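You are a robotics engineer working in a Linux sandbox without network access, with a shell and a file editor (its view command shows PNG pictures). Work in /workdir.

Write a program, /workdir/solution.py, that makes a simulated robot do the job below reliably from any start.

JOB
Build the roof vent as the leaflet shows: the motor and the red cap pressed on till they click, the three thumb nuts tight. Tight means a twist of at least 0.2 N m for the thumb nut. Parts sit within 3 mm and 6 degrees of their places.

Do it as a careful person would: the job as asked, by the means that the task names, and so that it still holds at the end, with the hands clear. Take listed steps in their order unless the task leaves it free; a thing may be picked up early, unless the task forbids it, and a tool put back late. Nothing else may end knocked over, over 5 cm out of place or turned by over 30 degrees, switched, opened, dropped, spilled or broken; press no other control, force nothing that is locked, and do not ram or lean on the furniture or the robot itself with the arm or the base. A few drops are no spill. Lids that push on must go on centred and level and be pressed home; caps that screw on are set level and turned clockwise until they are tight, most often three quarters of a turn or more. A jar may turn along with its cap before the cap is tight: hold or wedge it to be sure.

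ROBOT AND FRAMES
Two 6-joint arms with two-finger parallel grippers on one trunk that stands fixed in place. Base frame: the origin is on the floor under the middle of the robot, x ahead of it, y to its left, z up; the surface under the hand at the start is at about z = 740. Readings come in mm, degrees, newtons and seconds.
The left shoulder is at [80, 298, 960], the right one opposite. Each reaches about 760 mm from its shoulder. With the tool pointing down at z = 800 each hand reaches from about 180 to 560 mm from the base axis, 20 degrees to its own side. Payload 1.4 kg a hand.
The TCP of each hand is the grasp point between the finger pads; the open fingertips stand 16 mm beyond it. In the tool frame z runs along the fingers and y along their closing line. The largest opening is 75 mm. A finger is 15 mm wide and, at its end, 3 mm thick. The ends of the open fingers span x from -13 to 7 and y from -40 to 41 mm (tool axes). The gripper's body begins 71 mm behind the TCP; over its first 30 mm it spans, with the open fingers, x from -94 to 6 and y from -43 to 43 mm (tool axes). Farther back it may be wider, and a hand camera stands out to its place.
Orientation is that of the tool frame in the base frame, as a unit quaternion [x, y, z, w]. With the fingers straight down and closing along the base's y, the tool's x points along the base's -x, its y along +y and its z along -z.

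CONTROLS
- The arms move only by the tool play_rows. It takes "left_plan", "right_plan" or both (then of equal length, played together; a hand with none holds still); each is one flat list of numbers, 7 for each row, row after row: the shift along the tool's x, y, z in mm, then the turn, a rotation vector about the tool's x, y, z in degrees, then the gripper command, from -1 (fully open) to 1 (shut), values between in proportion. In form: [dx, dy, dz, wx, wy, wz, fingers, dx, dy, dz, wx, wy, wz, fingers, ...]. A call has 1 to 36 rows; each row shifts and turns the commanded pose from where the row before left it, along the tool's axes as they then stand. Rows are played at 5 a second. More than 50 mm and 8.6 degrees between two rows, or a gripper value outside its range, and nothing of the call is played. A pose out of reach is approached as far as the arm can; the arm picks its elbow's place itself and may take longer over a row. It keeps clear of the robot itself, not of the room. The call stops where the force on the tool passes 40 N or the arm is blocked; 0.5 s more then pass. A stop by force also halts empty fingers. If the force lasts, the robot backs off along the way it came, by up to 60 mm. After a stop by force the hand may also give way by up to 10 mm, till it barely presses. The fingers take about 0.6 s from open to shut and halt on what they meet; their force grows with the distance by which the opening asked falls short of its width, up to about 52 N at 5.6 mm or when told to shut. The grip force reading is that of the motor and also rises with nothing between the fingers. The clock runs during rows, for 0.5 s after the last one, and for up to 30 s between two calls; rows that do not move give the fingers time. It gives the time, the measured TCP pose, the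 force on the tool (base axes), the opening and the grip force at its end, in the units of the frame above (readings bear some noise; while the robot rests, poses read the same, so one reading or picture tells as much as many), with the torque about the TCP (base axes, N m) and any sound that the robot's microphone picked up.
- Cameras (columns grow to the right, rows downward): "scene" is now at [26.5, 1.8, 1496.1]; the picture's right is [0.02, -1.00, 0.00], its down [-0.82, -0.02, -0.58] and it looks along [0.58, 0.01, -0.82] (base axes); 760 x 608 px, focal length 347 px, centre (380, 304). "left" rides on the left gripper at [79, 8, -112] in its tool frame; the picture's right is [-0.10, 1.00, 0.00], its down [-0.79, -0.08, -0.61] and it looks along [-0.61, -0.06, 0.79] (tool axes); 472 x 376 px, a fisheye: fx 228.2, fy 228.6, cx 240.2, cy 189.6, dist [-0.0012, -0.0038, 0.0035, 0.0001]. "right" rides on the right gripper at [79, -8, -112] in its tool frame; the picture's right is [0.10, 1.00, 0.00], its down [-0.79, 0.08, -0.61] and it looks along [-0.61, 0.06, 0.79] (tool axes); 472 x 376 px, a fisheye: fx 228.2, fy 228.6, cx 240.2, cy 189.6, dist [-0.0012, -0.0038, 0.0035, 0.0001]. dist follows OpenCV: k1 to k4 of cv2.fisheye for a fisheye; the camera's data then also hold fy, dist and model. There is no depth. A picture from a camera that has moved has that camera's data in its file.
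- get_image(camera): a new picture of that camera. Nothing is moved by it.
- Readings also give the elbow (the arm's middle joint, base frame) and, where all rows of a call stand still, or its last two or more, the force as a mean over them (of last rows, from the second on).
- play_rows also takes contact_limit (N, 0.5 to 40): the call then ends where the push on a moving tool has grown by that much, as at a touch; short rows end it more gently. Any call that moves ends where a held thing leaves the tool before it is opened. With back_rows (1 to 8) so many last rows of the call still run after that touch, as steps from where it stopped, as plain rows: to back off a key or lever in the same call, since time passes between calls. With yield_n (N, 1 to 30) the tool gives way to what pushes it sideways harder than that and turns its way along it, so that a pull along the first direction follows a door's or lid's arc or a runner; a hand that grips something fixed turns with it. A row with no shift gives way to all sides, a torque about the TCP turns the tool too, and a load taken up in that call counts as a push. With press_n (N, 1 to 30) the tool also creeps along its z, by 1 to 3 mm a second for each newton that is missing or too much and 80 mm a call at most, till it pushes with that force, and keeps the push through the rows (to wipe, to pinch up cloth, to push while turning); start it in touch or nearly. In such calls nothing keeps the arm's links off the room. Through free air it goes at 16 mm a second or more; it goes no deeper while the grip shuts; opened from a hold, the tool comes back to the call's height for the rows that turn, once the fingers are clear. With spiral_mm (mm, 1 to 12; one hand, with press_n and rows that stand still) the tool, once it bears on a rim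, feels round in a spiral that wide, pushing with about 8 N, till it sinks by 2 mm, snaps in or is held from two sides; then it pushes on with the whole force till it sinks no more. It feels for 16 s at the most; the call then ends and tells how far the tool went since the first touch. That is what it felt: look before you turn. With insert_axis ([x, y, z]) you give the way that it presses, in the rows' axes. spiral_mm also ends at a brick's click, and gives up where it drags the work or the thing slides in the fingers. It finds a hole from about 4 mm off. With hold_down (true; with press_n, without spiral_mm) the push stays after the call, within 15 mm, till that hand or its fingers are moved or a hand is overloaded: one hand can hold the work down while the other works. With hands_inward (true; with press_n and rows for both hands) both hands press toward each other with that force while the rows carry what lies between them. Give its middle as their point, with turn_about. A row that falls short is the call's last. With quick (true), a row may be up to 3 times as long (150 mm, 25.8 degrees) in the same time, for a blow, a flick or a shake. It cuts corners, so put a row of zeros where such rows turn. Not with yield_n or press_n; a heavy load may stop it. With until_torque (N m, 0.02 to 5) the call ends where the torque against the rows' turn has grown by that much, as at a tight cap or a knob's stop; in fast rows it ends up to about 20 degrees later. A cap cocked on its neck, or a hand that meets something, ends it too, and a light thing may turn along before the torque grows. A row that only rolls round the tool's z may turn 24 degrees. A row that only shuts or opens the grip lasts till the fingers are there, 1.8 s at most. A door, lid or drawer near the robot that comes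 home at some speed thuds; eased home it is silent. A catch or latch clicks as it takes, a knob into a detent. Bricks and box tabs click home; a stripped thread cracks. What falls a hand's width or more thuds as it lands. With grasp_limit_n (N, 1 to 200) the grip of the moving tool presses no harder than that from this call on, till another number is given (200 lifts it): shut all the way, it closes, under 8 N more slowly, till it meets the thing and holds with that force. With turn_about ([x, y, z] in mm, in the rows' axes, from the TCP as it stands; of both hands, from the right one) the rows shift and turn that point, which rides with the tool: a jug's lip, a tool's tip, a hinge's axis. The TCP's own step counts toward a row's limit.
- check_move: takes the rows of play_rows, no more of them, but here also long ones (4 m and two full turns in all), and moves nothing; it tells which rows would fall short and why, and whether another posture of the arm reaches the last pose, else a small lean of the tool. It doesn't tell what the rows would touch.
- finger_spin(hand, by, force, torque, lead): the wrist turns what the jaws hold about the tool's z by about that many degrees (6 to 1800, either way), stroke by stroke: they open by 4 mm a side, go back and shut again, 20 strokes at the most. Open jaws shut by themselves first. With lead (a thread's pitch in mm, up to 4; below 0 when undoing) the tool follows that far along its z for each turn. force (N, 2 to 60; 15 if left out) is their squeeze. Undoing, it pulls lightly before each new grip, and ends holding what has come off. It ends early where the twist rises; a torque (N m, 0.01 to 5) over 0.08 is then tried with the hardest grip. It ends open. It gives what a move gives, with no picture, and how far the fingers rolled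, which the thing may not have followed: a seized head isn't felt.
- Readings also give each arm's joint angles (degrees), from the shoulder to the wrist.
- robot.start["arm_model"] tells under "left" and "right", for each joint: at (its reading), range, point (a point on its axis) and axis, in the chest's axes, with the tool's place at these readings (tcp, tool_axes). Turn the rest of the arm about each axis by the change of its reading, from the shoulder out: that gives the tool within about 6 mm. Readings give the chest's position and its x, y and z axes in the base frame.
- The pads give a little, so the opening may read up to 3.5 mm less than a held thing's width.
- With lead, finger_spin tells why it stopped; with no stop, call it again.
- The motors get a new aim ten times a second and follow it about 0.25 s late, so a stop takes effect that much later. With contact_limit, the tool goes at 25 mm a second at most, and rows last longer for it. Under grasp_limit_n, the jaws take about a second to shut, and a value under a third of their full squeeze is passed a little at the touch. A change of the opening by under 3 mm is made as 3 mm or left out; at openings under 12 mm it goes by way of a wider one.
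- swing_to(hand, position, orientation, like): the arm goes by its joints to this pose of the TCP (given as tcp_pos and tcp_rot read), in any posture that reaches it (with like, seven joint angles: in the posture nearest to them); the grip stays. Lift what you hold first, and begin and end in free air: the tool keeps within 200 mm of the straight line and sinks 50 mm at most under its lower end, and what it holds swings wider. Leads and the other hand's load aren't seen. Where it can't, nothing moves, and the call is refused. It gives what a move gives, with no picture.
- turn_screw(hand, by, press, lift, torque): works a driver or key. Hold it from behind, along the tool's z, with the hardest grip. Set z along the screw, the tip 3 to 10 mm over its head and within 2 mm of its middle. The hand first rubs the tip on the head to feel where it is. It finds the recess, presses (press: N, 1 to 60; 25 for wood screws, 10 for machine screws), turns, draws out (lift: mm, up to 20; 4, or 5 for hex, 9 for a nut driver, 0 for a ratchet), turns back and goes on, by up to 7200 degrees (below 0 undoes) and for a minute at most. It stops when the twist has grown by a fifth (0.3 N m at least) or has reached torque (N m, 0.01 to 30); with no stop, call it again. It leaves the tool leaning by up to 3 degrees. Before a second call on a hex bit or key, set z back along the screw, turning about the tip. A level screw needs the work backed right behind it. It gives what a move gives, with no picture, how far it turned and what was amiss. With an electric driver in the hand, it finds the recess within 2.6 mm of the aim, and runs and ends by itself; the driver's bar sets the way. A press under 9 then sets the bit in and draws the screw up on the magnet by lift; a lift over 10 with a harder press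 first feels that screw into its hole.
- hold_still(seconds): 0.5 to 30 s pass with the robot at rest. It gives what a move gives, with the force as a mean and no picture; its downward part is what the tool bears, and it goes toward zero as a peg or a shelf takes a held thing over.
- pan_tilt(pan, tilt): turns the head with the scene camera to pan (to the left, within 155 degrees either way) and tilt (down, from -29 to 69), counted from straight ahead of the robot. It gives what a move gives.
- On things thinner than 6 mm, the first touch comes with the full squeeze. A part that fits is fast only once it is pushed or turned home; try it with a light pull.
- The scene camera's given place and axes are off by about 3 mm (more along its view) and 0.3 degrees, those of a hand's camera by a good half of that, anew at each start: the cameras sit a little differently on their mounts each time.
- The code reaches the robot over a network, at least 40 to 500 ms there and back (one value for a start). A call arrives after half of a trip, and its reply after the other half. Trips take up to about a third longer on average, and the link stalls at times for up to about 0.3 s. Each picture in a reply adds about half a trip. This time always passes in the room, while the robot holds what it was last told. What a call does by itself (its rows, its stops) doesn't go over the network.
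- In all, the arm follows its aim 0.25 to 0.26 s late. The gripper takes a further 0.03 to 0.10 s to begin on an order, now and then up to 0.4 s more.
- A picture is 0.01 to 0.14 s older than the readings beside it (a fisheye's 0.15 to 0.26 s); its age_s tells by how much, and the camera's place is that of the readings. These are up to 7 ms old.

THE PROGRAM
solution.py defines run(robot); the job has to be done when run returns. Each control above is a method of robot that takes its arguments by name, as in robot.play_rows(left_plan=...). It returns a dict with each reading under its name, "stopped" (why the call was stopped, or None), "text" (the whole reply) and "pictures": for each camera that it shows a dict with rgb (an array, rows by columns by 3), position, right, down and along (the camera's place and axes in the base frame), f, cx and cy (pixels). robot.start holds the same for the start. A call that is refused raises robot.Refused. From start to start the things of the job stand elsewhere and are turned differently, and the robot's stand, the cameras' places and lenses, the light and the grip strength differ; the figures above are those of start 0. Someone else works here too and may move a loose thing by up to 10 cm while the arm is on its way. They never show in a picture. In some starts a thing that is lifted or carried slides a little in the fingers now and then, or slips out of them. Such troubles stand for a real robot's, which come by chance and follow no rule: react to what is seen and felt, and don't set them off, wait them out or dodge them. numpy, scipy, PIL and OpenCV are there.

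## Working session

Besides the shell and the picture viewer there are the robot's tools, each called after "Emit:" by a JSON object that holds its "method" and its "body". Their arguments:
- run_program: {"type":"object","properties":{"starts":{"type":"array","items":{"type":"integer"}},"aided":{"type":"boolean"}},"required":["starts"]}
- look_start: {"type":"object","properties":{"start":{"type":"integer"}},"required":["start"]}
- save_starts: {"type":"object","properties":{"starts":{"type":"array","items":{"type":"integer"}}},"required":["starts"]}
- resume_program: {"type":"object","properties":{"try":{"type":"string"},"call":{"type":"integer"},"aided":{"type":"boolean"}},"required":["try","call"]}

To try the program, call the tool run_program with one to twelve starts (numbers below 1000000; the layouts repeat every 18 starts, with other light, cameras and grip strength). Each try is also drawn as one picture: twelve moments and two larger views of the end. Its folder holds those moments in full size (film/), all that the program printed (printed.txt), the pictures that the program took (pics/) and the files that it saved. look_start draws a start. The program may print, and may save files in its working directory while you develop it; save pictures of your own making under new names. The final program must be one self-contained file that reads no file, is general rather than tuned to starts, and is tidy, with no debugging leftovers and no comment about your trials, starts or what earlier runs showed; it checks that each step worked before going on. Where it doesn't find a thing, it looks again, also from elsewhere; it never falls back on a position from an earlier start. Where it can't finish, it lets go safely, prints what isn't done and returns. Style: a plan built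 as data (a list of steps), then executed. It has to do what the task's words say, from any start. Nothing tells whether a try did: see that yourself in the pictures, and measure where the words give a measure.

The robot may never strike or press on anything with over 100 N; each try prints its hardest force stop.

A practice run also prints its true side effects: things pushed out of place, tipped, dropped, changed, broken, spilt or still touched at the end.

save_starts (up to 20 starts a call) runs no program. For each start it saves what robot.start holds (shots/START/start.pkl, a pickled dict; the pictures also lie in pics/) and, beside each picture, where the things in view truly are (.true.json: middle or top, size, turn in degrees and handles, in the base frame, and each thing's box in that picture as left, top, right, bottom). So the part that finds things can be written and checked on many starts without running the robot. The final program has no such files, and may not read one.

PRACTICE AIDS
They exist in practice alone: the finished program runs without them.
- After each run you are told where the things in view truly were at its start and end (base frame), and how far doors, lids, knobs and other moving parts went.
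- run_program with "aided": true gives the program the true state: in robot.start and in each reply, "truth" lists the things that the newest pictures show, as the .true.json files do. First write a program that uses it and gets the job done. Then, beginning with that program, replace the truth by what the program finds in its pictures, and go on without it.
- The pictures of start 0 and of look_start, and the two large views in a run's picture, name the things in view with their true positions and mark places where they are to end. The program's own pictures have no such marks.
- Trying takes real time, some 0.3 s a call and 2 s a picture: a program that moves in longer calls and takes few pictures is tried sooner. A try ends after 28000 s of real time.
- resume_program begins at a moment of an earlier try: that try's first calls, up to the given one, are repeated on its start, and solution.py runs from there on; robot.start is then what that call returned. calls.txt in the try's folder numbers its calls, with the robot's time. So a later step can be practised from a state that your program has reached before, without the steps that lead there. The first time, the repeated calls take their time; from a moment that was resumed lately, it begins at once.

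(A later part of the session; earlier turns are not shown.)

```bash
cd /workdir && cat src/c_parts.py src/d_vision.py
```

```text
# ---------------------------------------------------------------- the kit and the hand

HOLDER_TOP, FLANGE, COLLAR_TOP, SHAFT_TOP, STUD_TOP = 32.0, 54.6, 65.2, 97.5, 116.8
STUDS = [77.1 * flat(a) for a in (0, 120, 240)]


def vent_shape():
    """The given base: plinth, flange, collar, motor holder and studs. Its x points to the far stud."""
    vent = Shape().loop(box((-106.4, 106.4), (-106.4, 106.4), (51.2,))[[0, 2, 3, 1]], BLUE)
    vent.loop(ring(99, FLANGE), LIGHT, (-1, -.4)).loop(ring(99, FLANGE), LIGHT, (0, 1)).loop(ring(54.7, COLLAR_TOP), DARK)
    vent.loop(ring(21.4, HOLDER_TOP), LIGHT, (-1, .3)).loop(ring(15.8, HOLDER_TOP), DARK)
    vent.tube(55.7, 0, 64.9).tube(57.7, 40, 64.7).tube(98, 40, 54).tube(17, 0, 31.5).tube(20.3, 0, 31.5)
    for k in range(4):
        vent.solid(box((70, 105.4), (-105.4, 105.4), (0, 50.9)) @ rot_z(90 * k))
    for stud in STUDS:
        vent.lathe([(2.7, FLANGE), (2.7, STUD_TOP - .8), (1.9, STUD_TOP)], ANY, stud[:2])
    return vent


def motor_shape():
    motor = Shape().lathe([(14.8, 0), (15.8, 1), (15.8, 42.7), (14.3, 44.2)], ANY).lathe([(6, 44), (6, 46.2)], GOLD)
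    motor.lathe([(2.5, 45.4), (2.5, 82.2), (1.7, 83)], ANY)
    return motor.loop(ring(15.8, 16), ANY, (.4, 1), 0).loop(ring(15.8, 34.5), ANY, (.4, 1), 0)


def wheel_shape():
    wheel = Shape().lathe([(14.8, 0), (14.8, 22.8)], BLUE).loop(ring(14.8, 22.8), LIGHT, (0, 1)).loop(ring(2.8, 22.8), DARK)
    blade = np.vstack([box((14,), (-4.5, 4.5), (-.7, .7)), box((48.2,), (-15.3, 15.3), (-.7, .7))]) @ rot([-22.8, 0, 0]) + 5.8 * UP
    for k in range(7):
        wheel.solid(blade @ rot_z(k * 360 / 7), BLUE)
    return wheel


def cap_shape():
    return Shape().lathe([(9, 0), (9, 12.3), (7.4, 15), (4, 16.9), (.5, 17.4)], RED)


def screen_shape():
    screen = Shape().loop(ring(61.8, 47.5), DARK, (-1, -.2)).loop(ring(61.8, 0), DARK, (.25, 1))
    return screen.loop(ring(59, 0), LIGHT, (-1, -.3)).loop(ring(59, 47.5), LIGHT, (.3, 1)).tube(60.5, 0, 47.5)


def sleeve_shape():
    return Shape().lathe([(6.7, 0), (6.7, 48.7)], ANY).loop(ring(3.1, 48.7), DARK)


def dome_shape():
    dome = Shape().lathe([(105, 0), (105, 4.3), (95.9, 22.4), (77, 23.7), (25, 32)], BLUE)
    dome.lathe([(16.1, 31), (16.1, 53.8), (14.6, 55.3)], ANY)
    for stud in STUDS:
        dome.loop(ring(3.2, 23.7, stud[:2]), DARK, on=0)
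    return dome


def nut_shape():
    return Shape().lathe([(13.5, 4.5), (13.5, 13.3), (12.8, 14)], GOLD).lathe([(7.6, 0), (7.6, 5.5)], GOLD).loop(ring(2.9, 14), DARK)


@dataclass(eq=False)
class Kind:
    """A kind of thing. Its frame has its origin in the middle of its foot and z along its axis."""
    name: str
    shape: Shape
    radius: float
    height: float
    period: float = 0       # the range of turns in which it is looked for (0: it is round)
    width: float = 0        # between the jaws
    grip: float = 0         # height of the TCP over its foot
    ahead: float = 0        # how far the pinched spot lies ahead of the TCP
    aside: float = 0        # how far its axis lies beside the jaws
    squeeze: float = 40     # N
    weight: float = 0       # N


VENT = Kind('vent base', vent_shape(), 150, STUD_TOP, 48)
BOARD = Kind('parts board', Shape().solid(box((-102.7, 102.7), (-51.5, 51.5), (2, 12.1)), ANY), 115, 12, 360)
MOTOR = Kind('motor', motor_shape(), 16, 83, width=32, grip=42, ahead=2, squeeze=50, weight=1.3)
WHEEL = Kind('fan wheel', wheel_shape(), 50, 23, 360 / 7, width=29.6, grip=27, ahead=4)
CAP = Kind('red cap', cap_shape(), 9, 17.4, width=18, grip=18.5, ahead=4)
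SCREEN = Kind('fly screen', screen_shape(), 62, 47.5, width=3, grip=42, aside=60.4)
SLEEVE = Kind('sleeve', sleeve_shape(), 6.7, 48.7, width=13.4, grip=44)
DOME = Kind('dome', dome_shape(), 105, 55.3, 120, width=32.2, grip=52, ahead=2, squeeze=50, weight=1.3)
NUT = Kind('thumb nut', nut_shape(), 13.5, 14, width=26.5, grip=20, ahead=4)

# What the parts board holds, and where on it.
ON_BOARD = {'motor': (MOTOR, (-77, 24, 4)), 'cap': (CAP, (-77, -32, 12)),
            **{f'sleeve {k}': (SLEEVE, (75 - 50 * k, 28, 12)) for k in range(3)},
            **{f'nut {k}': (NUT, (75 - 50 * k, -28, 12)) for k in range(3)}}
ON_TABLE = {'wheel': WHEEL, 'screen': SCREEN, 'dome': DOME}


def finger_shape(side):
    tip = [(6, 0, 16), (-2, 0, 16), (6, 2.6, 16), (-2, 2.6, 16), (6, 0, -30), (-42, 0, -30), (6, 13, -30), (-42, 5, -30)]
    root = [(7.5, -1, -25), (-40, -1, -25), (7.5, 16, -25), (-40, 8, -25), *box((7.5, -94), (-1, 28), (-70,))]
    return Shape().solid(np.array(tip) * [1, side, 1], DARK).solid(np.array(root) * [1, side, 1])


FINGERS = {side: finger_shape(side) for side in (1, -1)}
PALM = Shape().solid(box((-94, 6), (-43, 43), (-101, -68))).solid(box((-74, -14), (-30, 30), (-220, -100)))
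FINGER_POINTS = {side: shape.cloud(6) for side, shape in FINGERS.items()}
BODY_POINTS = np.vstack([PALM.cloud(12), Shape().solid(box((74, 103), (-22, 22), (-138, -108))).cloud(8),
                         Shape().solid(box((-14, 80), (-14, 14), (-160, -128))).cloud(10)])


def hand_points(gap):
    """Points all over a hand and its camera, in the tool's axes."""
    return np.vstack([BODY_POINTS] + [points + [0, side * gap / 2, 0] for side, points in FINGER_POINTS.items()])


# ---------------------------------------------------------------- pictures

class View:
    """A picture, taken by the camera at a node (whose axes are right, down, along)."""

    def __init__(self, data, node):
        self.node, self.image, self.gradients = node, np.asarray(data['rgb'], np.float32), {}
        self.f = np.array([data['f'], data.get('fy', data['f'])])
        self.centre = np.array([data['cx'], data['cy']]) - .5
        self.dist = np.array(data['dist']) if data.get('model') == 'fisheye' else None
        self.image = self.image * (190 / np.percentile(self.image, 90))

    def pixels(self, X):
        Y = self.node.local(X)
        if self.dist is None:
            return Y[..., :2] / np.maximum(Y[..., 2:], 1) * self.f + self.centre
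        r = norm(Y[..., :2], axis=-1, keepdims=True) + 1e-9
        angle = np.arctan2(r, Y[..., 2:])
        return Y[..., :2] / r * angle * np.polyval([*self.dist[::-1], 1], angle ** 2) * self.f + self.centre

    def shows(self, uv):
        inside = ((uv > 4) & (uv < np.array(self.image.shape[1::-1]) - 5)).all(-1)
        return inside if self.dist is None else inside & (norm(uv - self.centre, axis=-1) < 240)

    def normals(self, X, tangents):
        uv = self.pixels(X)
        t = unit(self.pixels(X + .1 * tangents) - uv)
        return uv, np.stack([-t[..., 1], t[..., 0]], -1)

    def samples(self, body, scene, spacing=3.0):
        """The body's edge samples that nothing in the scene hides."""
        eye = self.node.pose()[0]
        samples = body.shape.edges(body.local(eye), spacing / self.f[0])
        X = body.world(body.shape.points(samples)[0])
        seen = self.shows(self.pixels(X))
        for other in scene:
            if seen.any():
                own = samples[seen, 4] if other is body else np.full(seen.sum(), -1)
                grow = 1.5 if other.kind is None and other is not body else -.4
                seen[seen] = ~other.shape.hides(other.local(X[seen]), other.local(eye), own, grow)
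        return samples[seen]

    def edge_offsets(self, uv, normals, tints, reach):
        """How far along its normal each sample's edge lies, and how strong it is (0: none found)."""
        s = np.arange(-np.ceil(reach) - 1.5, np.ceil(reach) + 1.6, .5)
        along = normals[:, ::-1] * [1, -1]
        strip = sum(sample(self.image, (uv + k * along)[:, None] + normals[:, None] * s[:, None], cv2.INTER_CUBIC)
                    for k in (-1, 0, 1)) / 3
        slope, s = (strip[:, :-4] - strip[:, 4:]) / 2, s[3:-3]
        g = np.where(tints[:, None] == ANY, np.sqrt((slope ** 2).mean(2)), (slope * TINTS[tints][:, None]).sum(2))
        before, here, after = g[:, :-2], g[:, 1:-1], g[:, 2:]
        score = np.where((here >= before) & (here > after), here, 0) * np.exp(-.7 * (s / reach) ** 2)
        at = np.arange(len(uv)), score.argmax(1)
        bend = np.minimum(before[at] - 2 * here[at] + after[at], -1e-6)
        return s[at[1]] + .25 * (before[at] - after[at]) / bend, np.where(score[at] > 2, here[at], 0)

    def slopes(self, blur):
        """Gradient maps of the blurred picture for each tint, free of shading for the coloured ones."""
        if blur not in self.gradients:
            soft = cv2.GaussianBlur(self.image, (0, 0), blur)
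            total = soft.sum(2, keepdims=True) + 60
            maps = {LIGHT: 90 * np.log(total[..., 0]), BLUE: soft / total @ [-500, 0, 500],
                    RED: soft / total @ [300, -300, 0], GOLD: soft / total @ [0, 400, -400]}
            maps[DARK], maps[ANY] = -maps[LIGHT], maps[LIGHT]
            self.gradients[blur] = {tint: np.dstack(np.gradient(m)[::-1]).astype(np.float32) * blur for tint, m in maps.items()}
        return self.gradients[blur]


def sample(image, uv, how=cv2.INTER_LINEAR):
    uv = uv.astype(np.float32)
    return cv2.remap(image, uv[..., 0], uv[..., 1], how, borderMode=cv2.BORDER_REPLICATE)


def edge_scores(view, slopes, X, tangents, tints):
    """How well the picture bears out each of many guesses (first axis) of a set of edges: -1 to 1."""
    uv, normals = view.normals(X, tangents)
    score = np.zeros(uv.shape[:2])
    for tint in np.unique(tints):
        pick = tints == tint
        g = -(sample(slopes[tint], uv[:, pick]) * normals[:, pick]).sum(-1)
        score[:, pick] = np.tanh((abs(g) - 4 if tint == ANY else g) / 14)
    return (score * view.shows(uv)).mean(1)


def gather(view, bodies, scene, spacing):
    """Places, tangents and tints of the bodies' visible edge samples, in the base frame."""
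    found = []
    for body in bodies:
        samples = view.samples(body, scene, spacing)
        X, tangents = body.shape.points(samples)
        found.append((body.world(X), tangents @ body.pose()[1].T, samples[:, 3].astype(int)))
    return [np.concatenate(column) for column in zip(*found)]


def sweep(view, bodies, scene, pivot, guesses, blur, spacing=6.0):
    """Scores guesses (shift, rotation vector about pivot) of where the bodies are, all moved as one."""
    X, tangents, tints = gather(view, bodies, scene, spacing)
    if len(X) < 6:
        return np.zeros(len(guesses))
    slopes, scores = view.slopes(blur), []
    for part in np.array_split(guesses, 1 + len(guesses) * len(X) // 150000):
        turns = Rotation.from_rotvec(part[:, 3:], degrees=True).as_matrix().transpose(0, 2, 1)
        scores.append(edge_scores(view, slopes, (X - pivot) @ turns + pivot + part[:, None, :3], tangents @ turns, tints))
    return np.concatenate(scores)


def grid(*ranges):
    """All combinations of values, each range given as (half width, step), or 0."""
    return np.array(list(itertools.product(*[np.arange(-(r[0] // r[1]), r[0] // r[1] + 1) * r[1] if r else [0.0]
                                             for r in ranges])), float)


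def axes_of(picture):
    """The camera's right, down and along, as the columns of a true rotation."""
    u, _, v = np.linalg.svd(np.array([picture['right'], picture['down'], picture['along']], float).T)
    return u @ v


class Fit:
    """Moves the free nodes till the bodies' edges lie on the edges in the views.

    free maps each node to the spread expected of its shift and turn, in its parent's axes:
    six standard deviations (0: fixed) or a matrix whose columns are the ways it may be off.
    Afterwards, share[body] tells what part of the body's visible edge was borne out, and
    spread[node] is the covariance of the node's shift and turn.
    """

    def __init__(self, views, bodies, scene, free, reaches=(4, 2.5, 1.5, 1.5), origins=None):
        self.ways = {node: np.diag(s)[:, np.array(s) > 0] if np.ndim(s) == 1 else s for node, s in free.items()}
        self.origins = {node: (node.p, node.R) for node in free} | (origins or {})
        x = np.concatenate([np.linalg.lstsq(ways, np.r_[node.p - self.origins[node][0], rotvec(node.R @ self.origins[node][1].T)],
                                            rcond=None)[0] for node, ways in self.ways.items()])
        for reach in reaches:
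            self.matches = [m for view in views for body in bodies if (m := self.match(view, body, scene, reach))]
            x = self.solve(x, max(.35, reach / 4))
        self.tally(bodies)

    @staticmethod
    def match(view, body, scene, reach):
        samples = view.samples(body, scene)
        if not len(samples):
            return None
        X, tangents = body.shape.points(samples)
        uv, normals = view.normals(body.world(X), tangents @ body.pose()[1].T)
        offsets, strength = view.edge_offsets(uv, normals, samples[:, 3].astype(int), reach)
        return view, body, X, uv + normals * offsets[:, None], normals, strength / (strength + 4), samples

    def place(self, x):
        for node, ways in self.ways.items():
            change, x = ways @ x[:ways.shape[1]], x[ways.shape[1]:]
            node.p, node.R = self.origins[node][0] + change[:3], rot(change[3:]) @ self.origins[node][1]

    def misses(self, x=None):
        if x is not None:
            self.place(x)
        return [((view.pixels(body.world(X)) - uv) * normals).sum(1) for view, body, X, uv, normals, *_ in self.matches]

    def solve(self, x, scale):
        """One robust step. Each body may look a little fatter or thinner in each view, as blur makes it."""
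        self.covariance = np.eye(len(x))
        if self.matches:
            r = np.concatenate(self.misses(x))
            J = np.stack([np.concatenate(self.misses(x + 1e-3 * e)) - r for e in np.eye(len(x))], 1) / 1e-3
            J = np.hstack([J, .3 * np.repeat(np.eye(len(self.matches)), [len(m[2]) for m in self.matches], 0)])
            trust = np.concatenate([m[5] for m in self.matches]) / 3
            y = start = np.r_[x, np.zeros(len(self.matches))]
            for _ in range(6):
                miss = r + J @ (y - start)
                w = trust / (scale ** 2 + miss ** 2)
                covariance = np.linalg.inv(J.T @ (J * w[:, None]) + np.eye(len(y)))
                y = y - covariance @ (J.T @ (w * miss) + y)
            x, self.covariance = y[:len(x)], covariance[:len(x), :len(x)]
        self.place(x)
        return x

    def tally(self, bodies):
        hits = {body: [] for body in bodies}
        for match, miss in zip(self.matches, self.misses()):
            hits[match[1]].extend((abs(miss) < .8) & (match[5] > 0))
        self.count = {body: int(np.sum(h)) for body, h in hits.items()}
        self.share = {body: np.sum(h) / max(len(h), 6) for body, h in hits.items()}
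        covariance, self.spread = self.covariance, {}
        for node, ways in self.ways.items():
            n = ways.shape[1]
            self.spread[node], covariance = ways @ covariance[:n, :n] @ ways.T, covariance[n:, n:]
```

```bash
cd /workdir && cat src/e_arm.py
```

```text
# ---------------------------------------------------------------- arms

class Arm:
    """One arm: its readings, its calibration, its hand and camera, and its moves.

    Joint angles q are always as read; poses are the true ones, as far as the calibration knows.
    """
    # Spread of the calibration's terms: joint offsets, sag, gearing, slack, then shifts of shoulder and tool.
    SLACK = np.array([.12, .1, .12, .15, .25, .25])
    SPREAD = np.r_[.4, [1.7] * 5, 1, 1, 1, [.15] * 6, SLACK, 7, 7, 7, 1, 1, 1]
    STIFFNESS = np.radians([80, 80, 80, 10, 10, 10]) * 1000   # N mm per degree
    FRICTION = np.array([[.5, .44, 1.15, 1.5, .9, .92], [.62, .44, 1.3, 1.8, 1.12, 1.02]])   # degrees, forward and back
    DRAG = np.array([0, 0, 0, .44, .44, .44])   # rows by which the wrist trails the arm
    PULSE_START = np.array([1.2, 1.55, 1.5, 1.25, 1.45, 1.3])
    PULSE_GAIN = np.array([.45, .85, .8, .55, .5, .5])
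    PULSE_NOISE = np.array([.07, .12, .14, .12, .08, .08])

    def __init__(self, robot, name, pair):
        self.robot, self.name, self.pair, self.side = robot, name, pair, 1 if name == 'left' else -1
        self.chain = Chain(self.side)
        self.terms, self.covariance = np.zeros(len(self.SPREAD)), np.diag(self.SPREAD ** 2)
        self.extra_lead, self.extra_kick = np.zeros((2, 6)), np.zeros((2, 6))
        self.hand = Node(PALM)
        self.fingers = [Node(shape, parent=self.hand) for shape in FINGERS.values()]
        self.q, self.opening, self.held, self.adrift, self.clicked = None, 75.0, None, False, False
        self.read(robot.start)
        self.aim = p, R = self.chain.fk(self.q)
        picture = robot.start['pictures'][name]
        self.camera = Node(None, (picture['position'] - p) @ R, R.T @ axes_of(picture), self.hand)

    # ---- readings and calibration

    def read(self, reply):
        self.readings = {key: reply[f'{self.name}_{key}'] for key in ('tcp_pos', 'tcp_rot', 'joint angles', 'finger_gap')}
        get = lambda key: np.array(self.readings[key], float)
        q = np.delete(get('joint angles'), 2)
        p, R = self.chain.fk(q)
        miss = np.r_[get('tcp_pos') - p, rotvec(Rotation.from_quat(get('tcp_rot')).as_matrix() @ R.T)]
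        J = self.chain.jacobian(q)
        q = q + np.linalg.solve(J.T @ J + 3 * np.eye(6), J.T @ miss)
        if self.q is not None:
            keep = np.ones(len(self.terms))
            keep[15:21] = np.exp(-abs(q - self.q) / 4 - .02)
            self.terms = self.terms * keep
            self.covariance = self.covariance * np.outer(keep, keep) + np.diag((1 - keep ** 2) * self.SPREAD ** 2)
        self.q, self.gap = q, float(get('finger_gap'))
        self.hand.put(*self.pose(q))
        for finger, side in zip(self.fingers, FINGERS):
            finger.p = np.array([0, side * self.gap / 2, 0])

    def joint_errors(self, q):
        """What each of the calibration's joint terms adds to each joint's angle."""
        p, R = self.chain.fk(q)
        load = self.chain.jacobian(q, p - 110 * R[:, 2])[2] / [1, 7.5, 4.5, 1.5, 1, 1]
        return np.hstack([np.eye(6), np.diag(load)[:, 1:4], np.diag(q - [20, 40, 75, 40, 90, 0]) / 30, np.eye(6)])

    def pose(self, q):
        p, R = self.chain.fk(q + self.joint_errors(q) @ self.terms[:21])
        return p + self.terms[21:24] + R @ self.terms[24:], R

    def solve(self, p, R):
        """Joint angles for a pose, or None."""
        q = true = self.chain.ik(p - self.terms[21:24] - R @ self.terms[24:], R)
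        for _ in range(0 if true is None else 2):
            q = true - self.joint_errors(q) @ self.terms[:21]
        return q

    def room(self, p, R):
        return self.chain.room(self.solve(p, R))

    def sensitivity(self):
        errors = self.joint_errors(self.q)
        shifts = np.vstack([np.hstack([EYE3, self.hand.R]), np.zeros((3, 6))])
        return np.hstack([self.chain.jacobian(self.q + errors @ self.terms[:21]) @ errors, shifts])

    def doubt(self):
        """The ways in which the hand's pose may be off."""
        H = self.sensitivity()
        return np.linalg.cholesky(H @ self.covariance @ H.T)

    def learn(self, spread):
        """Updates the calibration (a Kalman filter) so that it gives the pose to which the hand was just fitted."""
        H = self.sensitivity()
        before = H @ self.covariance @ H.T
        gain = self.covariance @ H.T @ np.linalg.inv(before)
        self.covariance = self.covariance + gain @ (spread - before) @ gain.T
        for _ in range(3):
            p, R = self.pose(self.q)
            self.terms = self.terms + gain @ np.r_[self.hand.p - p, rotvec(self.hand.R @ R.T)]

    def picture(self):
        return View(self.robot.get_image(camera=self.name)['pictures'][self.name], self.camera)

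    # ---- moves

    def strain(self, q, force):
        """How far the joints' commands must lie beyond them for the tool to push with this force."""
        return np.degrees(force @ self.chain.jacobian(q)[:3]) / self.STIFFNESS

    def lead(self, q, way):
        """How far the commands must run ahead of the joints, against friction, to move them this way."""
        p, R = self.chain.fk(q)
        friction = self.FRICTION + self.extra_lead
        friction[:, 1] -= self.chain.jacobian(q, p - 110 * R[:, 2])[2, 1] * np.array([.143, .235])
        return np.clip(way, -1, 1) * np.where(way > 0, *friction)

    def play(self, commands, openings=None, touch=False, **options):
        """Commands these joint angles (and finger gaps), one row each, or more where a row would be too long.

        Tells why the rows were stopped, if they were; unless a touch is expected, that is trouble.
        """
        if self.adrift:
            self.settle()
        rows, limit, stopped = [], 3 if options.get('quick') else 1, None
        load = 0 if self.held is None else self.held.kind.weight
        for q, opening in zip(commands, [self.opening] * len(commands) if openings is None else openings):
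            (p0, R0), (p1, R1) = self.aim, self.chain.fk(q + self.strain(q, load * UP))
            turn = rotvec(R0.T @ R1)
            n = int(max(norm(p1 - p0) / 48, norm(turn) / 8.4) / limit) + 1
            rows += [[*(p1 - p0) @ R0 @ rot(turn * k / n) / n, *turn / n, 1 - opening / 37.5] for k in range(n)]
            self.aim, self.opening = (p1, R1), opening
        while rows and not stopped:
            self.adrift = True
            reply = self.robot.play_rows(**{f'{self.name}_plan': np.ravel(rows[:36]).tolist()}, **options)
            stopped, rows = reply['stopped'] or ('out of reach' if 'out of reach' in reply['text'] else None), rows[36:]
            self.adrift, self.clicked = bool(stopped), self.clicked or 'snap' in (reply.get('heard') or '')
            for arm in self.pair:
                arm.read(reply)
        if self.held is not None and self.gap < .6 * self.held.kind.width:
            part, self.held = self.held, None
            part.attach(None)
            raise Lost(f'the {part.kind.name} slipped out of the fingers')
        if stopped and not touch:
            raise Trouble(f'the {self.name} arm was stopped ({stopped})')
        return stopped

    def settle(self):
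        """Makes the present pose the commanded one, after rows that were stopped or fell short."""
        self.aim = self.chain.fk(self.q)
        with contextlib.suppress(self.robot.Refused):
            self.read(self.robot.swing_to(hand=self.name, position=self.readings['tcp_pos'],
                                          orientation=self.readings['tcp_rot'], like=self.readings['joint angles']))
            self.adrift = False

    def course(self, waypoints, step):
        """Joint angles along the waypoints, at most step apart at the TCP, slowing down toward the end."""
        qs = np.array([self.q, *waypoints])
        lengths = [max(norm(move[:3]), 6 * norm(move[3:]), 4 * abs(b - a).max(), 1e-6)
                   for a, b in zip(qs, qs[1:]) for move in [self.chain.jacobian((a + b) / 2) @ (b - a)]]
        marks, left = np.r_[0, np.cumsum(lengths)], [0.0]
        while left[-1] < marks[-1]:
            left.append(left[-1] + min(step, 5 + .6 * left[-1], 10 + .5 * max(marks[-1] - left[-1], 0)))
        at = marks[-1] * (1 - np.array(left[::-1]) / left[-1])
        return np.stack([np.interp(at, marks, column) for column in qs.T], 1)

    def chase(self, qs, press=0):
        """Commands that take the joints from the first of these angles through the others, a row each."""
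        steps = np.diff(qs, axis=0)
        way = np.sign(steps) * (np.ptp(qs, axis=0) > .25)
        speeds = (np.vstack([0 * steps[:1], steps]) + np.vstack([steps, 0 * steps[:1]])) / 2
        return [q + self.lead(q, w) + self.DRAG * speed + self.strain(q, -press * UP)
                for q, w, speed in zip(qs, [.8 * way[0], *way], speeds)] + [qs[-1] + self.lead(qs[-1], way[-1])]

    def move(self, waypoints, step=40, opening=None, touch=False):
        """Goes through joint waypoints, and learns from where it ends how far the commands must lead."""
        qs = self.course(waypoints, step)
        way, commands = np.sign(qs[-1] - qs[-2]), self.chase(qs) + [qs[-1]]
        self.play(commands, None if opening is None else [opening] * len(commands), touch)
        if not touch:
            short = (qs[-1] - self.q) * way
            telling = (abs(qs[-1] - qs[max(len(qs) - 5, 0)]) > 1.5) & (abs(short) < 1.2)
            self.extra_lead[(way < 0).astype(int), range(6)] += .2 * short * telling
            self.extra_lead = self.extra_lead.clip(-.4 * self.FRICTION.max(0) - .2, .8)

    def path(self, poses):
        qs = [self.solve(p, R) for p, R in poses]
        if min(map(self.chain.room, qs)) < -1:
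            raise Trouble(f'the {self.name} arm cannot reach there')
        return qs

    def line(self, p, R, start=None):
        """Joint waypoints along the straight line to a pose."""
        p0, R0 = start or self.hand.pose()
        turn = rotvec(R @ R0.T)
        n = int(max(norm(p - p0) / 20, norm(turn) / 6)) + 1
        return self.path((p0 + (p - p0) * k / n, rot(turn * k / n) @ R0) for k in range(1, n + 1))

    def go(self, p, R, step=15, **options):
        self.move(self.line(p, R), step, **options)

    def lift(self, height, touch=False):
        self.go(self.hand.p + height * UP, self.hand.R, 9, touch=touch)

    def pulse(self, change):
        """Jogs the joints by about so much: a short kick past their friction, then back to rest."""
        q, back = self.q, (change < 0).astype(int)
        kick = self.PULSE_START * self.lead(q, np.sign(change)) + np.sign(change) * self.extra_kick[back, range(6)] + change / self.PULSE_GAIN
        self.play([q + kick, q + change], quick=True)
        short = (q + change - self.q) * np.sign(change)
        self.extra_kick[back, range(6)] += .6 * np.clip(short, -.5, .5) + .12 * (short > .8 * abs(change))
        self.extra_kick = self.extra_kick.clip(-.8, 1.2)

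    def trim(self, p, R, at=None, tolerance=1.0, weights=(1, 1, .6, .6, .6, .3), tries=8):
        """Jogs the hand to a pose, judged at a point that rides with it; tells whether it got within the tolerance."""
        at, weights = self.hand.local(self.hand.p if at is None else at), np.array(weights)
        for left in range(tries, -1, -1):
            point = self.hand.world(at)
            miss = weights * np.r_[p + R @ at - point, rotvec(R @ self.hand.R.T)]
            if norm(miss) < tolerance or not left:
                return norm(miss) < tolerance
            J = weights[:, None] * self.chain.jacobian(self.q, self.chain.fk(self.q)[0] + point - self.hand.p)
            plans = []
            for used in np.array(list(itertools.product((0, 1), repeat=6))[1:]):
                change = np.linalg.solve((J * used).T @ (J * used) + .3 * np.eye(6), (J * used).T @ miss)
                noise = norm(J * used * (self.PULSE_NOISE + .15 * abs(change)))
                plans.append((np.hypot(norm(miss - J @ change), noise), change))
            change = min(plans, key=lambda plan: plan[0])[1]
            self.pulse(change / max(1, abs(change).max() / 1.5))

    def dip(self, depth):
        """Lowers the hand (or lifts it) by the shoulder alone, which keeps the other joints where they are."""
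        change = np.eye(6)[1] * depth / -self.chain.jacobian(self.q)[2, 1]
        lead = self.q + self.lead(self.q, np.sign(change))
        self.play([lead + k * change for k in (0, .25, .5, .75, 1, 1)] + [self.q + change], touch=True)

    def drift(self):
        """How far the hand moves to the side for each millimetre of a dip."""
        way = self.chain.jacobian(self.q)[:3, 1]
        return way / -way[2] + UP

    def push(self, force):
        """Presses straight down with about this force, and eases off."""
        strain = self.strain(self.q, -force * UP)
        strain[3:] = strain[3:].clip(-5, 5)
        strain += self.lead(self.q, np.eye(6)[1])
        self.play([self.q + k * strain for k in (.3, .55, .8, 1, 1, 1, .5, 0)], touch=True)

    def wiggle(self, force=3):
        """Presses down lightly while a growing push to the side goes round, so that a held part finds its hole."""
        lead = self.q + self.lead(self.q, np.eye(6)[1])
        pushes = [(1.5 + k / 8.5) * flat(60 * k) - force * min(1, (k + 1) / 4) * UP for k in range(18)]
        self.play([lead + self.strain(self.q, push) for push in (0 * UP, *pushes, -force * UP, -force * UP)], touch=True)

    def jaws(self, opening, squeeze=200, rows=3):
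        """Opens or shuts the fingers, with the arm at ease."""
        self.play([self.q] * rows, [opening] * rows, touch=True, grasp_limit_n=squeeze)
```

```bash
cd /workdir && cat src/f_bench.py
```

```text
# ---------------------------------------------------------------- what is known of the bench

LOOSE = (4, 4, 0, 0, 0, 3)
ELBOW_ROOM = 75
OPEN_HAND = cKDTree(hand_points(75))


class Bench:
    """The things on the table and the two arms: finds, measures and gets about."""

    def __init__(self, robot):
        self.robot = robot
        self.arms = []
        self.arms += [Arm(robot, name, self.arms) for name in ('left', 'right')]
        self.left, self.right = self.arms
        self.vent, self.board = Node(VENT.shape, kind=VENT), Node(BOARD.shape, kind=BOARD)
        self.parts = {name: Node(kind.shape, at, parent=self.board, kind=kind) for name, (kind, at) in ON_BOARD.items()}
        self.parts |= {name: Node(kind.shape, kind=kind) for name, kind in ON_TABLE.items()}
        self.head, self.head_error = Node(), Node()
        self.head_error.parent = self.head

    def things(self):
        return [self.vent, self.board, *self.parts.values()]

    def loose(self):
        """The things that stand on the table by themselves."""
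        return [thing for thing in self.things()[1:] if thing.parent is None]

    def scene(self):
        return self.things() + [node for arm in self.arms for node in (arm.hand, *arm.fingers)]

    def riders(self, thing):
        return [other for other in self.things() if other.rides_on(thing)]

    def other(self, arm):
        return self.right if arm is self.left else self.left

    # ---- getting about

    def clearance(self, p, R, gap, ignore=()):
        """How far a hand at this pose keeps from the table and from the things."""
        X = hand_points(gap) @ R.T + p
        near = [thing for thing in self.things() if thing not in ignore and norm((thing.pose()[0] - p)[:2]) < thing.kind.radius + 220]
        return min([X[:, 2].min() - TABLE] + [thing.shape.distance(thing.local(X)) for thing in near])

    def aloft(self, arm, p, R):
        """Joint angles for a pose raised till the hand and its load pass over everything; it leans more if it must."""
        load = [] if arm.held is None else [arm.held.shape.vertices @ arm.held.R.T + arm.held.p]
        X = np.vstack([hand_points(75), *load])
        cruise = max(thing.pose()[0][2] + thing.kind.height for thing in self.riders(self.vent)) + 28
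        for extra in range(0, 40, 3):
            turned = R @ rot([0, -extra, 0])
            q = arm.solve(np.r_[p[:2], max(p[2], cruise - (X @ turned[2]).min())], turned)
            if arm.chain.room(q) > 3:
                return q
        raise Trouble(f'the {arm.name} arm cannot reach there')

    def route(self, arm, p, R):
        """Joint waypoints up, across and down to a pose."""
        if norm((p - arm.hand.p)[:2]) < 25 and norm(rotvec(R @ arm.hand.R.T)) < 12:
            return arm.line(p, R)
        up, over = self.aloft(arm, *arm.hand.pose()), self.aloft(arm, p, R)
        return arm.line(*arm.pose(up)) + [over] + arm.line(p, R, arm.pose(over))

    def crowded(self, arm, route):
        """Whether this route takes the hand too near the other one."""
        gaps = [self.apart(arm.pose(q), self.other(arm).hand.pose()) for q in arm.course(route, 30)]
        return min(gaps) < min(gaps[0] - 5, ELBOW_ROOM - 10)

    def travel(self, arm, p, R, opening=None):
        """Takes a hand to a pose; the other hand, if idle and in the way, is parked first."""
        route, other = self.route(arm, p, R), self.other(arm)
        if other.held is None and norm(p - self.berth(arm)) > 1 and self.crowded(arm, route):
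            self.park(other)
        arm.move(route, opening=opening)

    @staticmethod
    def apart(one, other):
        """How far apart two hands at these poses are, up to 100 mm."""
        X = (hand_points(75) @ one[1].T + one[0] - other[0]) @ other[1]
        return min(OPEN_HAND.query(X, distance_upper_bound=100)[0].min(), 100)

    @staticmethod
    def berth(arm):
        return np.array([240, 450 * arm.side, 1000])

    def park(self, arm):
        if norm(self.berth(arm) - arm.hand.p) > 30:
            self.travel(arm, self.berth(arm), leaning(20 * arm.side, 0))

    # ---- finding things with the head camera

    def overview(self, pan, tilt):
        self.robot.pan_tilt(pan=pan, tilt=tilt)
        picture = self.robot.get_image(camera='scene')['pictures']['scene']
        self.head.put(picture['position'], axes_of(picture))
        return View(picture, self.head_error)

    def rank(self, view, thing, starts, reach, step, blur):
        """Tries the thing round each start (place, yaw); gives the best (score, place, yaw) of each, best first."""
        bodies, shifts, hits = self.riders(thing) or [thing], grid((reach, step), (reach, step), 0, 0, 0, 0), []
        scene = bodies + [finger for arm in self.arms if view.node is arm.camera for finger in arm.fingers]
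        for p, yaw in starts:
            thing.p, thing.R = p, rot_z(yaw)
            scores = sweep(view, bodies, scene, p, shifts, blur, 2 * blur)
            if thing is not self.vent:
                scores[abs(self.vent.local(p + shifts[:, :3])[:, :2]).max(1) < 110] = -1
            hits.append((scores.max(), p + shifts[scores.argmax(), :3], yaw))
        return sorted(hits, key=lambda hit: -hit[0])

    def locate(self, view, thing, centres):
        """Sets the thing to its likeliest place within 80 mm of the centres, and tells how well that is borne out.

        The board looks much like the table, so it is found by way of a nut that stands on it.
        """
        period = thing.kind.period or 1
        if thing is self.board:
            spots = [nut.p * [1, 1, 0] for nut in self.riders(thing) if nut.kind is NUT]
            seeds = self.rank(view, Node(NUT.shape), [(c + BOARD.height * UP, 0) for c in centres], 80, 5, 1.5)[:2]
            starts = [(p - BOARD.height * UP - rot_z(yaw) @ spot, yaw) for _, p, _ in seeds for spot in spots for yaw in range(0, 360, 8)]
        else:
            yaws = (-16, 0, 16) if period < 60 and thing.kind.period else (0,)
            seeds = self.rank(view, thing, itertools.product(centres, yaws), 80, 8, 2.5)[:3]
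            starts = [(p, yaw) for _, p, _ in seeds for yaw in np.arange(-(period // 2), period / 2, 4)]
        best = self.rank(view, thing, starts, 8, 2.5, 1.5)[:3]
        score, thing.p, yaw = self.rank(view, thing, [(p, yaw + turn) for _, p, yaw in best for turn in (-4, -2, 0, 2, 4)], 6, 1.5, 1)[0]
        thing.R = rot_z(yaw)
        Fit([view], self.riders(thing), self.riders(thing), {thing: LOOSE}, (2, 1.5))
        return score

    def survey(self, things, pan=5, tilt=52):
        """Finds these things anywhere on the table, with the arms out of the way, and how the head camera sits."""
        for arm in self.arms:
            self.park(arm)
        view = self.overview(pan, tilt)
        scores = [self.locate(view, thing, grid((160, 160), (480, 160), 0) + [590, 0, TABLE]) for thing in things]
        Fit([view], self.things(), self.things(), dict.fromkeys(things, LOOSE) | {self.head_error: (3, 3, 5, .3, .3, .3)}, (2, 1.5, 1.5))
        return scores

    # ---- measuring with the hand cameras

    def measure(self, views, free=None, reaches=(6, 4, 2.5, 1.5, 1.5), origins=None):
        """Fits the hands that took these views, and the free things, to them."""
        arms = [arm for arm in self.arms if any(view.node is arm.camera for view in views)]
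        free = dict.fromkeys(self.loose(), LOOSE) | (free or {}) | {arm.hand: arm.doubt() for arm in arms}
        fit = Fit(views, self.things(), self.scene(), free, reaches, {arm.hand: arm.pose(arm.q) for arm in arms} | (origins or {}))
        for arm in arms:
            arm.learn(fit.spread[arm.hand])
        return fit

    def calibrate(self, arm):
        """Learns where the camera sits on the hand, and where the hand truly is, from views of the vent."""
        for k, (az, lean, back, height) in enumerate(((-30, 35, 70, 190), (-60, 50, 110, 165), (-5, 45, 60, 165))):
            az *= arm.side
            self.travel(arm, self.vent.p - back * flat(az) + height * UP, leaning(az, lean))
            view = arm.picture()
            if k == 0:
                Fit([view], arm.fingers, [arm.hand, *arm.fingers], {arm.camera: (2, 2, 2, .15, .15, .15)}, (8, 6, 4, 3, 2, 1.5))
                for blur, reach, step in ((3.5, 8, 1), (2, 1.5, .5)):
                    eye, axes = arm.camera.pose()
                    guesses = grid(0, 0, 0, (reach, step), (reach, step), (min(reach, 6), 2 * step))
                    guesses[:, 3:] = guesses[:, 3:] @ axes.T
                    turn = rot(-guesses[sweep(view, self.things(), self.scene(), eye, guesses, blur, 9).argmax(), 3:])
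                    arm.hand.put(eye + turn @ (arm.hand.p - eye), turn @ arm.hand.R)
            if self.measure([view], reaches=(8, 6, 4, 3, 2, 1.5, 1.5)).share[self.vent] < .5:
                raise Trouble(f'the {arm.name} camera does not find the vent')

    def prepare(self):
        self.survey([self.vent, *self.loose()])
        self.calibrate(self.right)
        self.park(self.right)
        self.calibrate(self.left)

    def spot(self, arm, part):
        """Measures a part that stands under the hand; it is lost if it does not show near its place."""
        view, thing = arm.picture(), self.board if part.parent is self.board else part
        if thing.parent is None:
            yaw, period = heading(thing.R[:, 0]), thing.kind.period % 360
            _, p, _ = self.rank(view, thing, [(thing.p, yaw)], 14, 2, 1.5)[0]
            _, thing.p, yaw = self.rank(view, thing, [(p, yaw + turn) for turn in grid((period / 2, 2))[:, 0]], 3, 1.5, 1.2)[0]
            thing.R = rot_z(yaw)
        self.recheck(arm, part, view)

    def recheck(self, arm, part, view=None):
        free = {} if part.parent is None else {part: (.7, .7, .3, .5, .5, 0)}
        if self.measure([view or arm.picture()], free, (8, 6, 4, 2.5, 1.5, 1.5)).share[part] < .4:
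            raise Lost(f'the {part.kind.name} is not where it was')

    def search(self, part):
        """Finds a lost part again."""
        self.survey([thing for thing in self.loose() if thing.kind.radius > 40])
```

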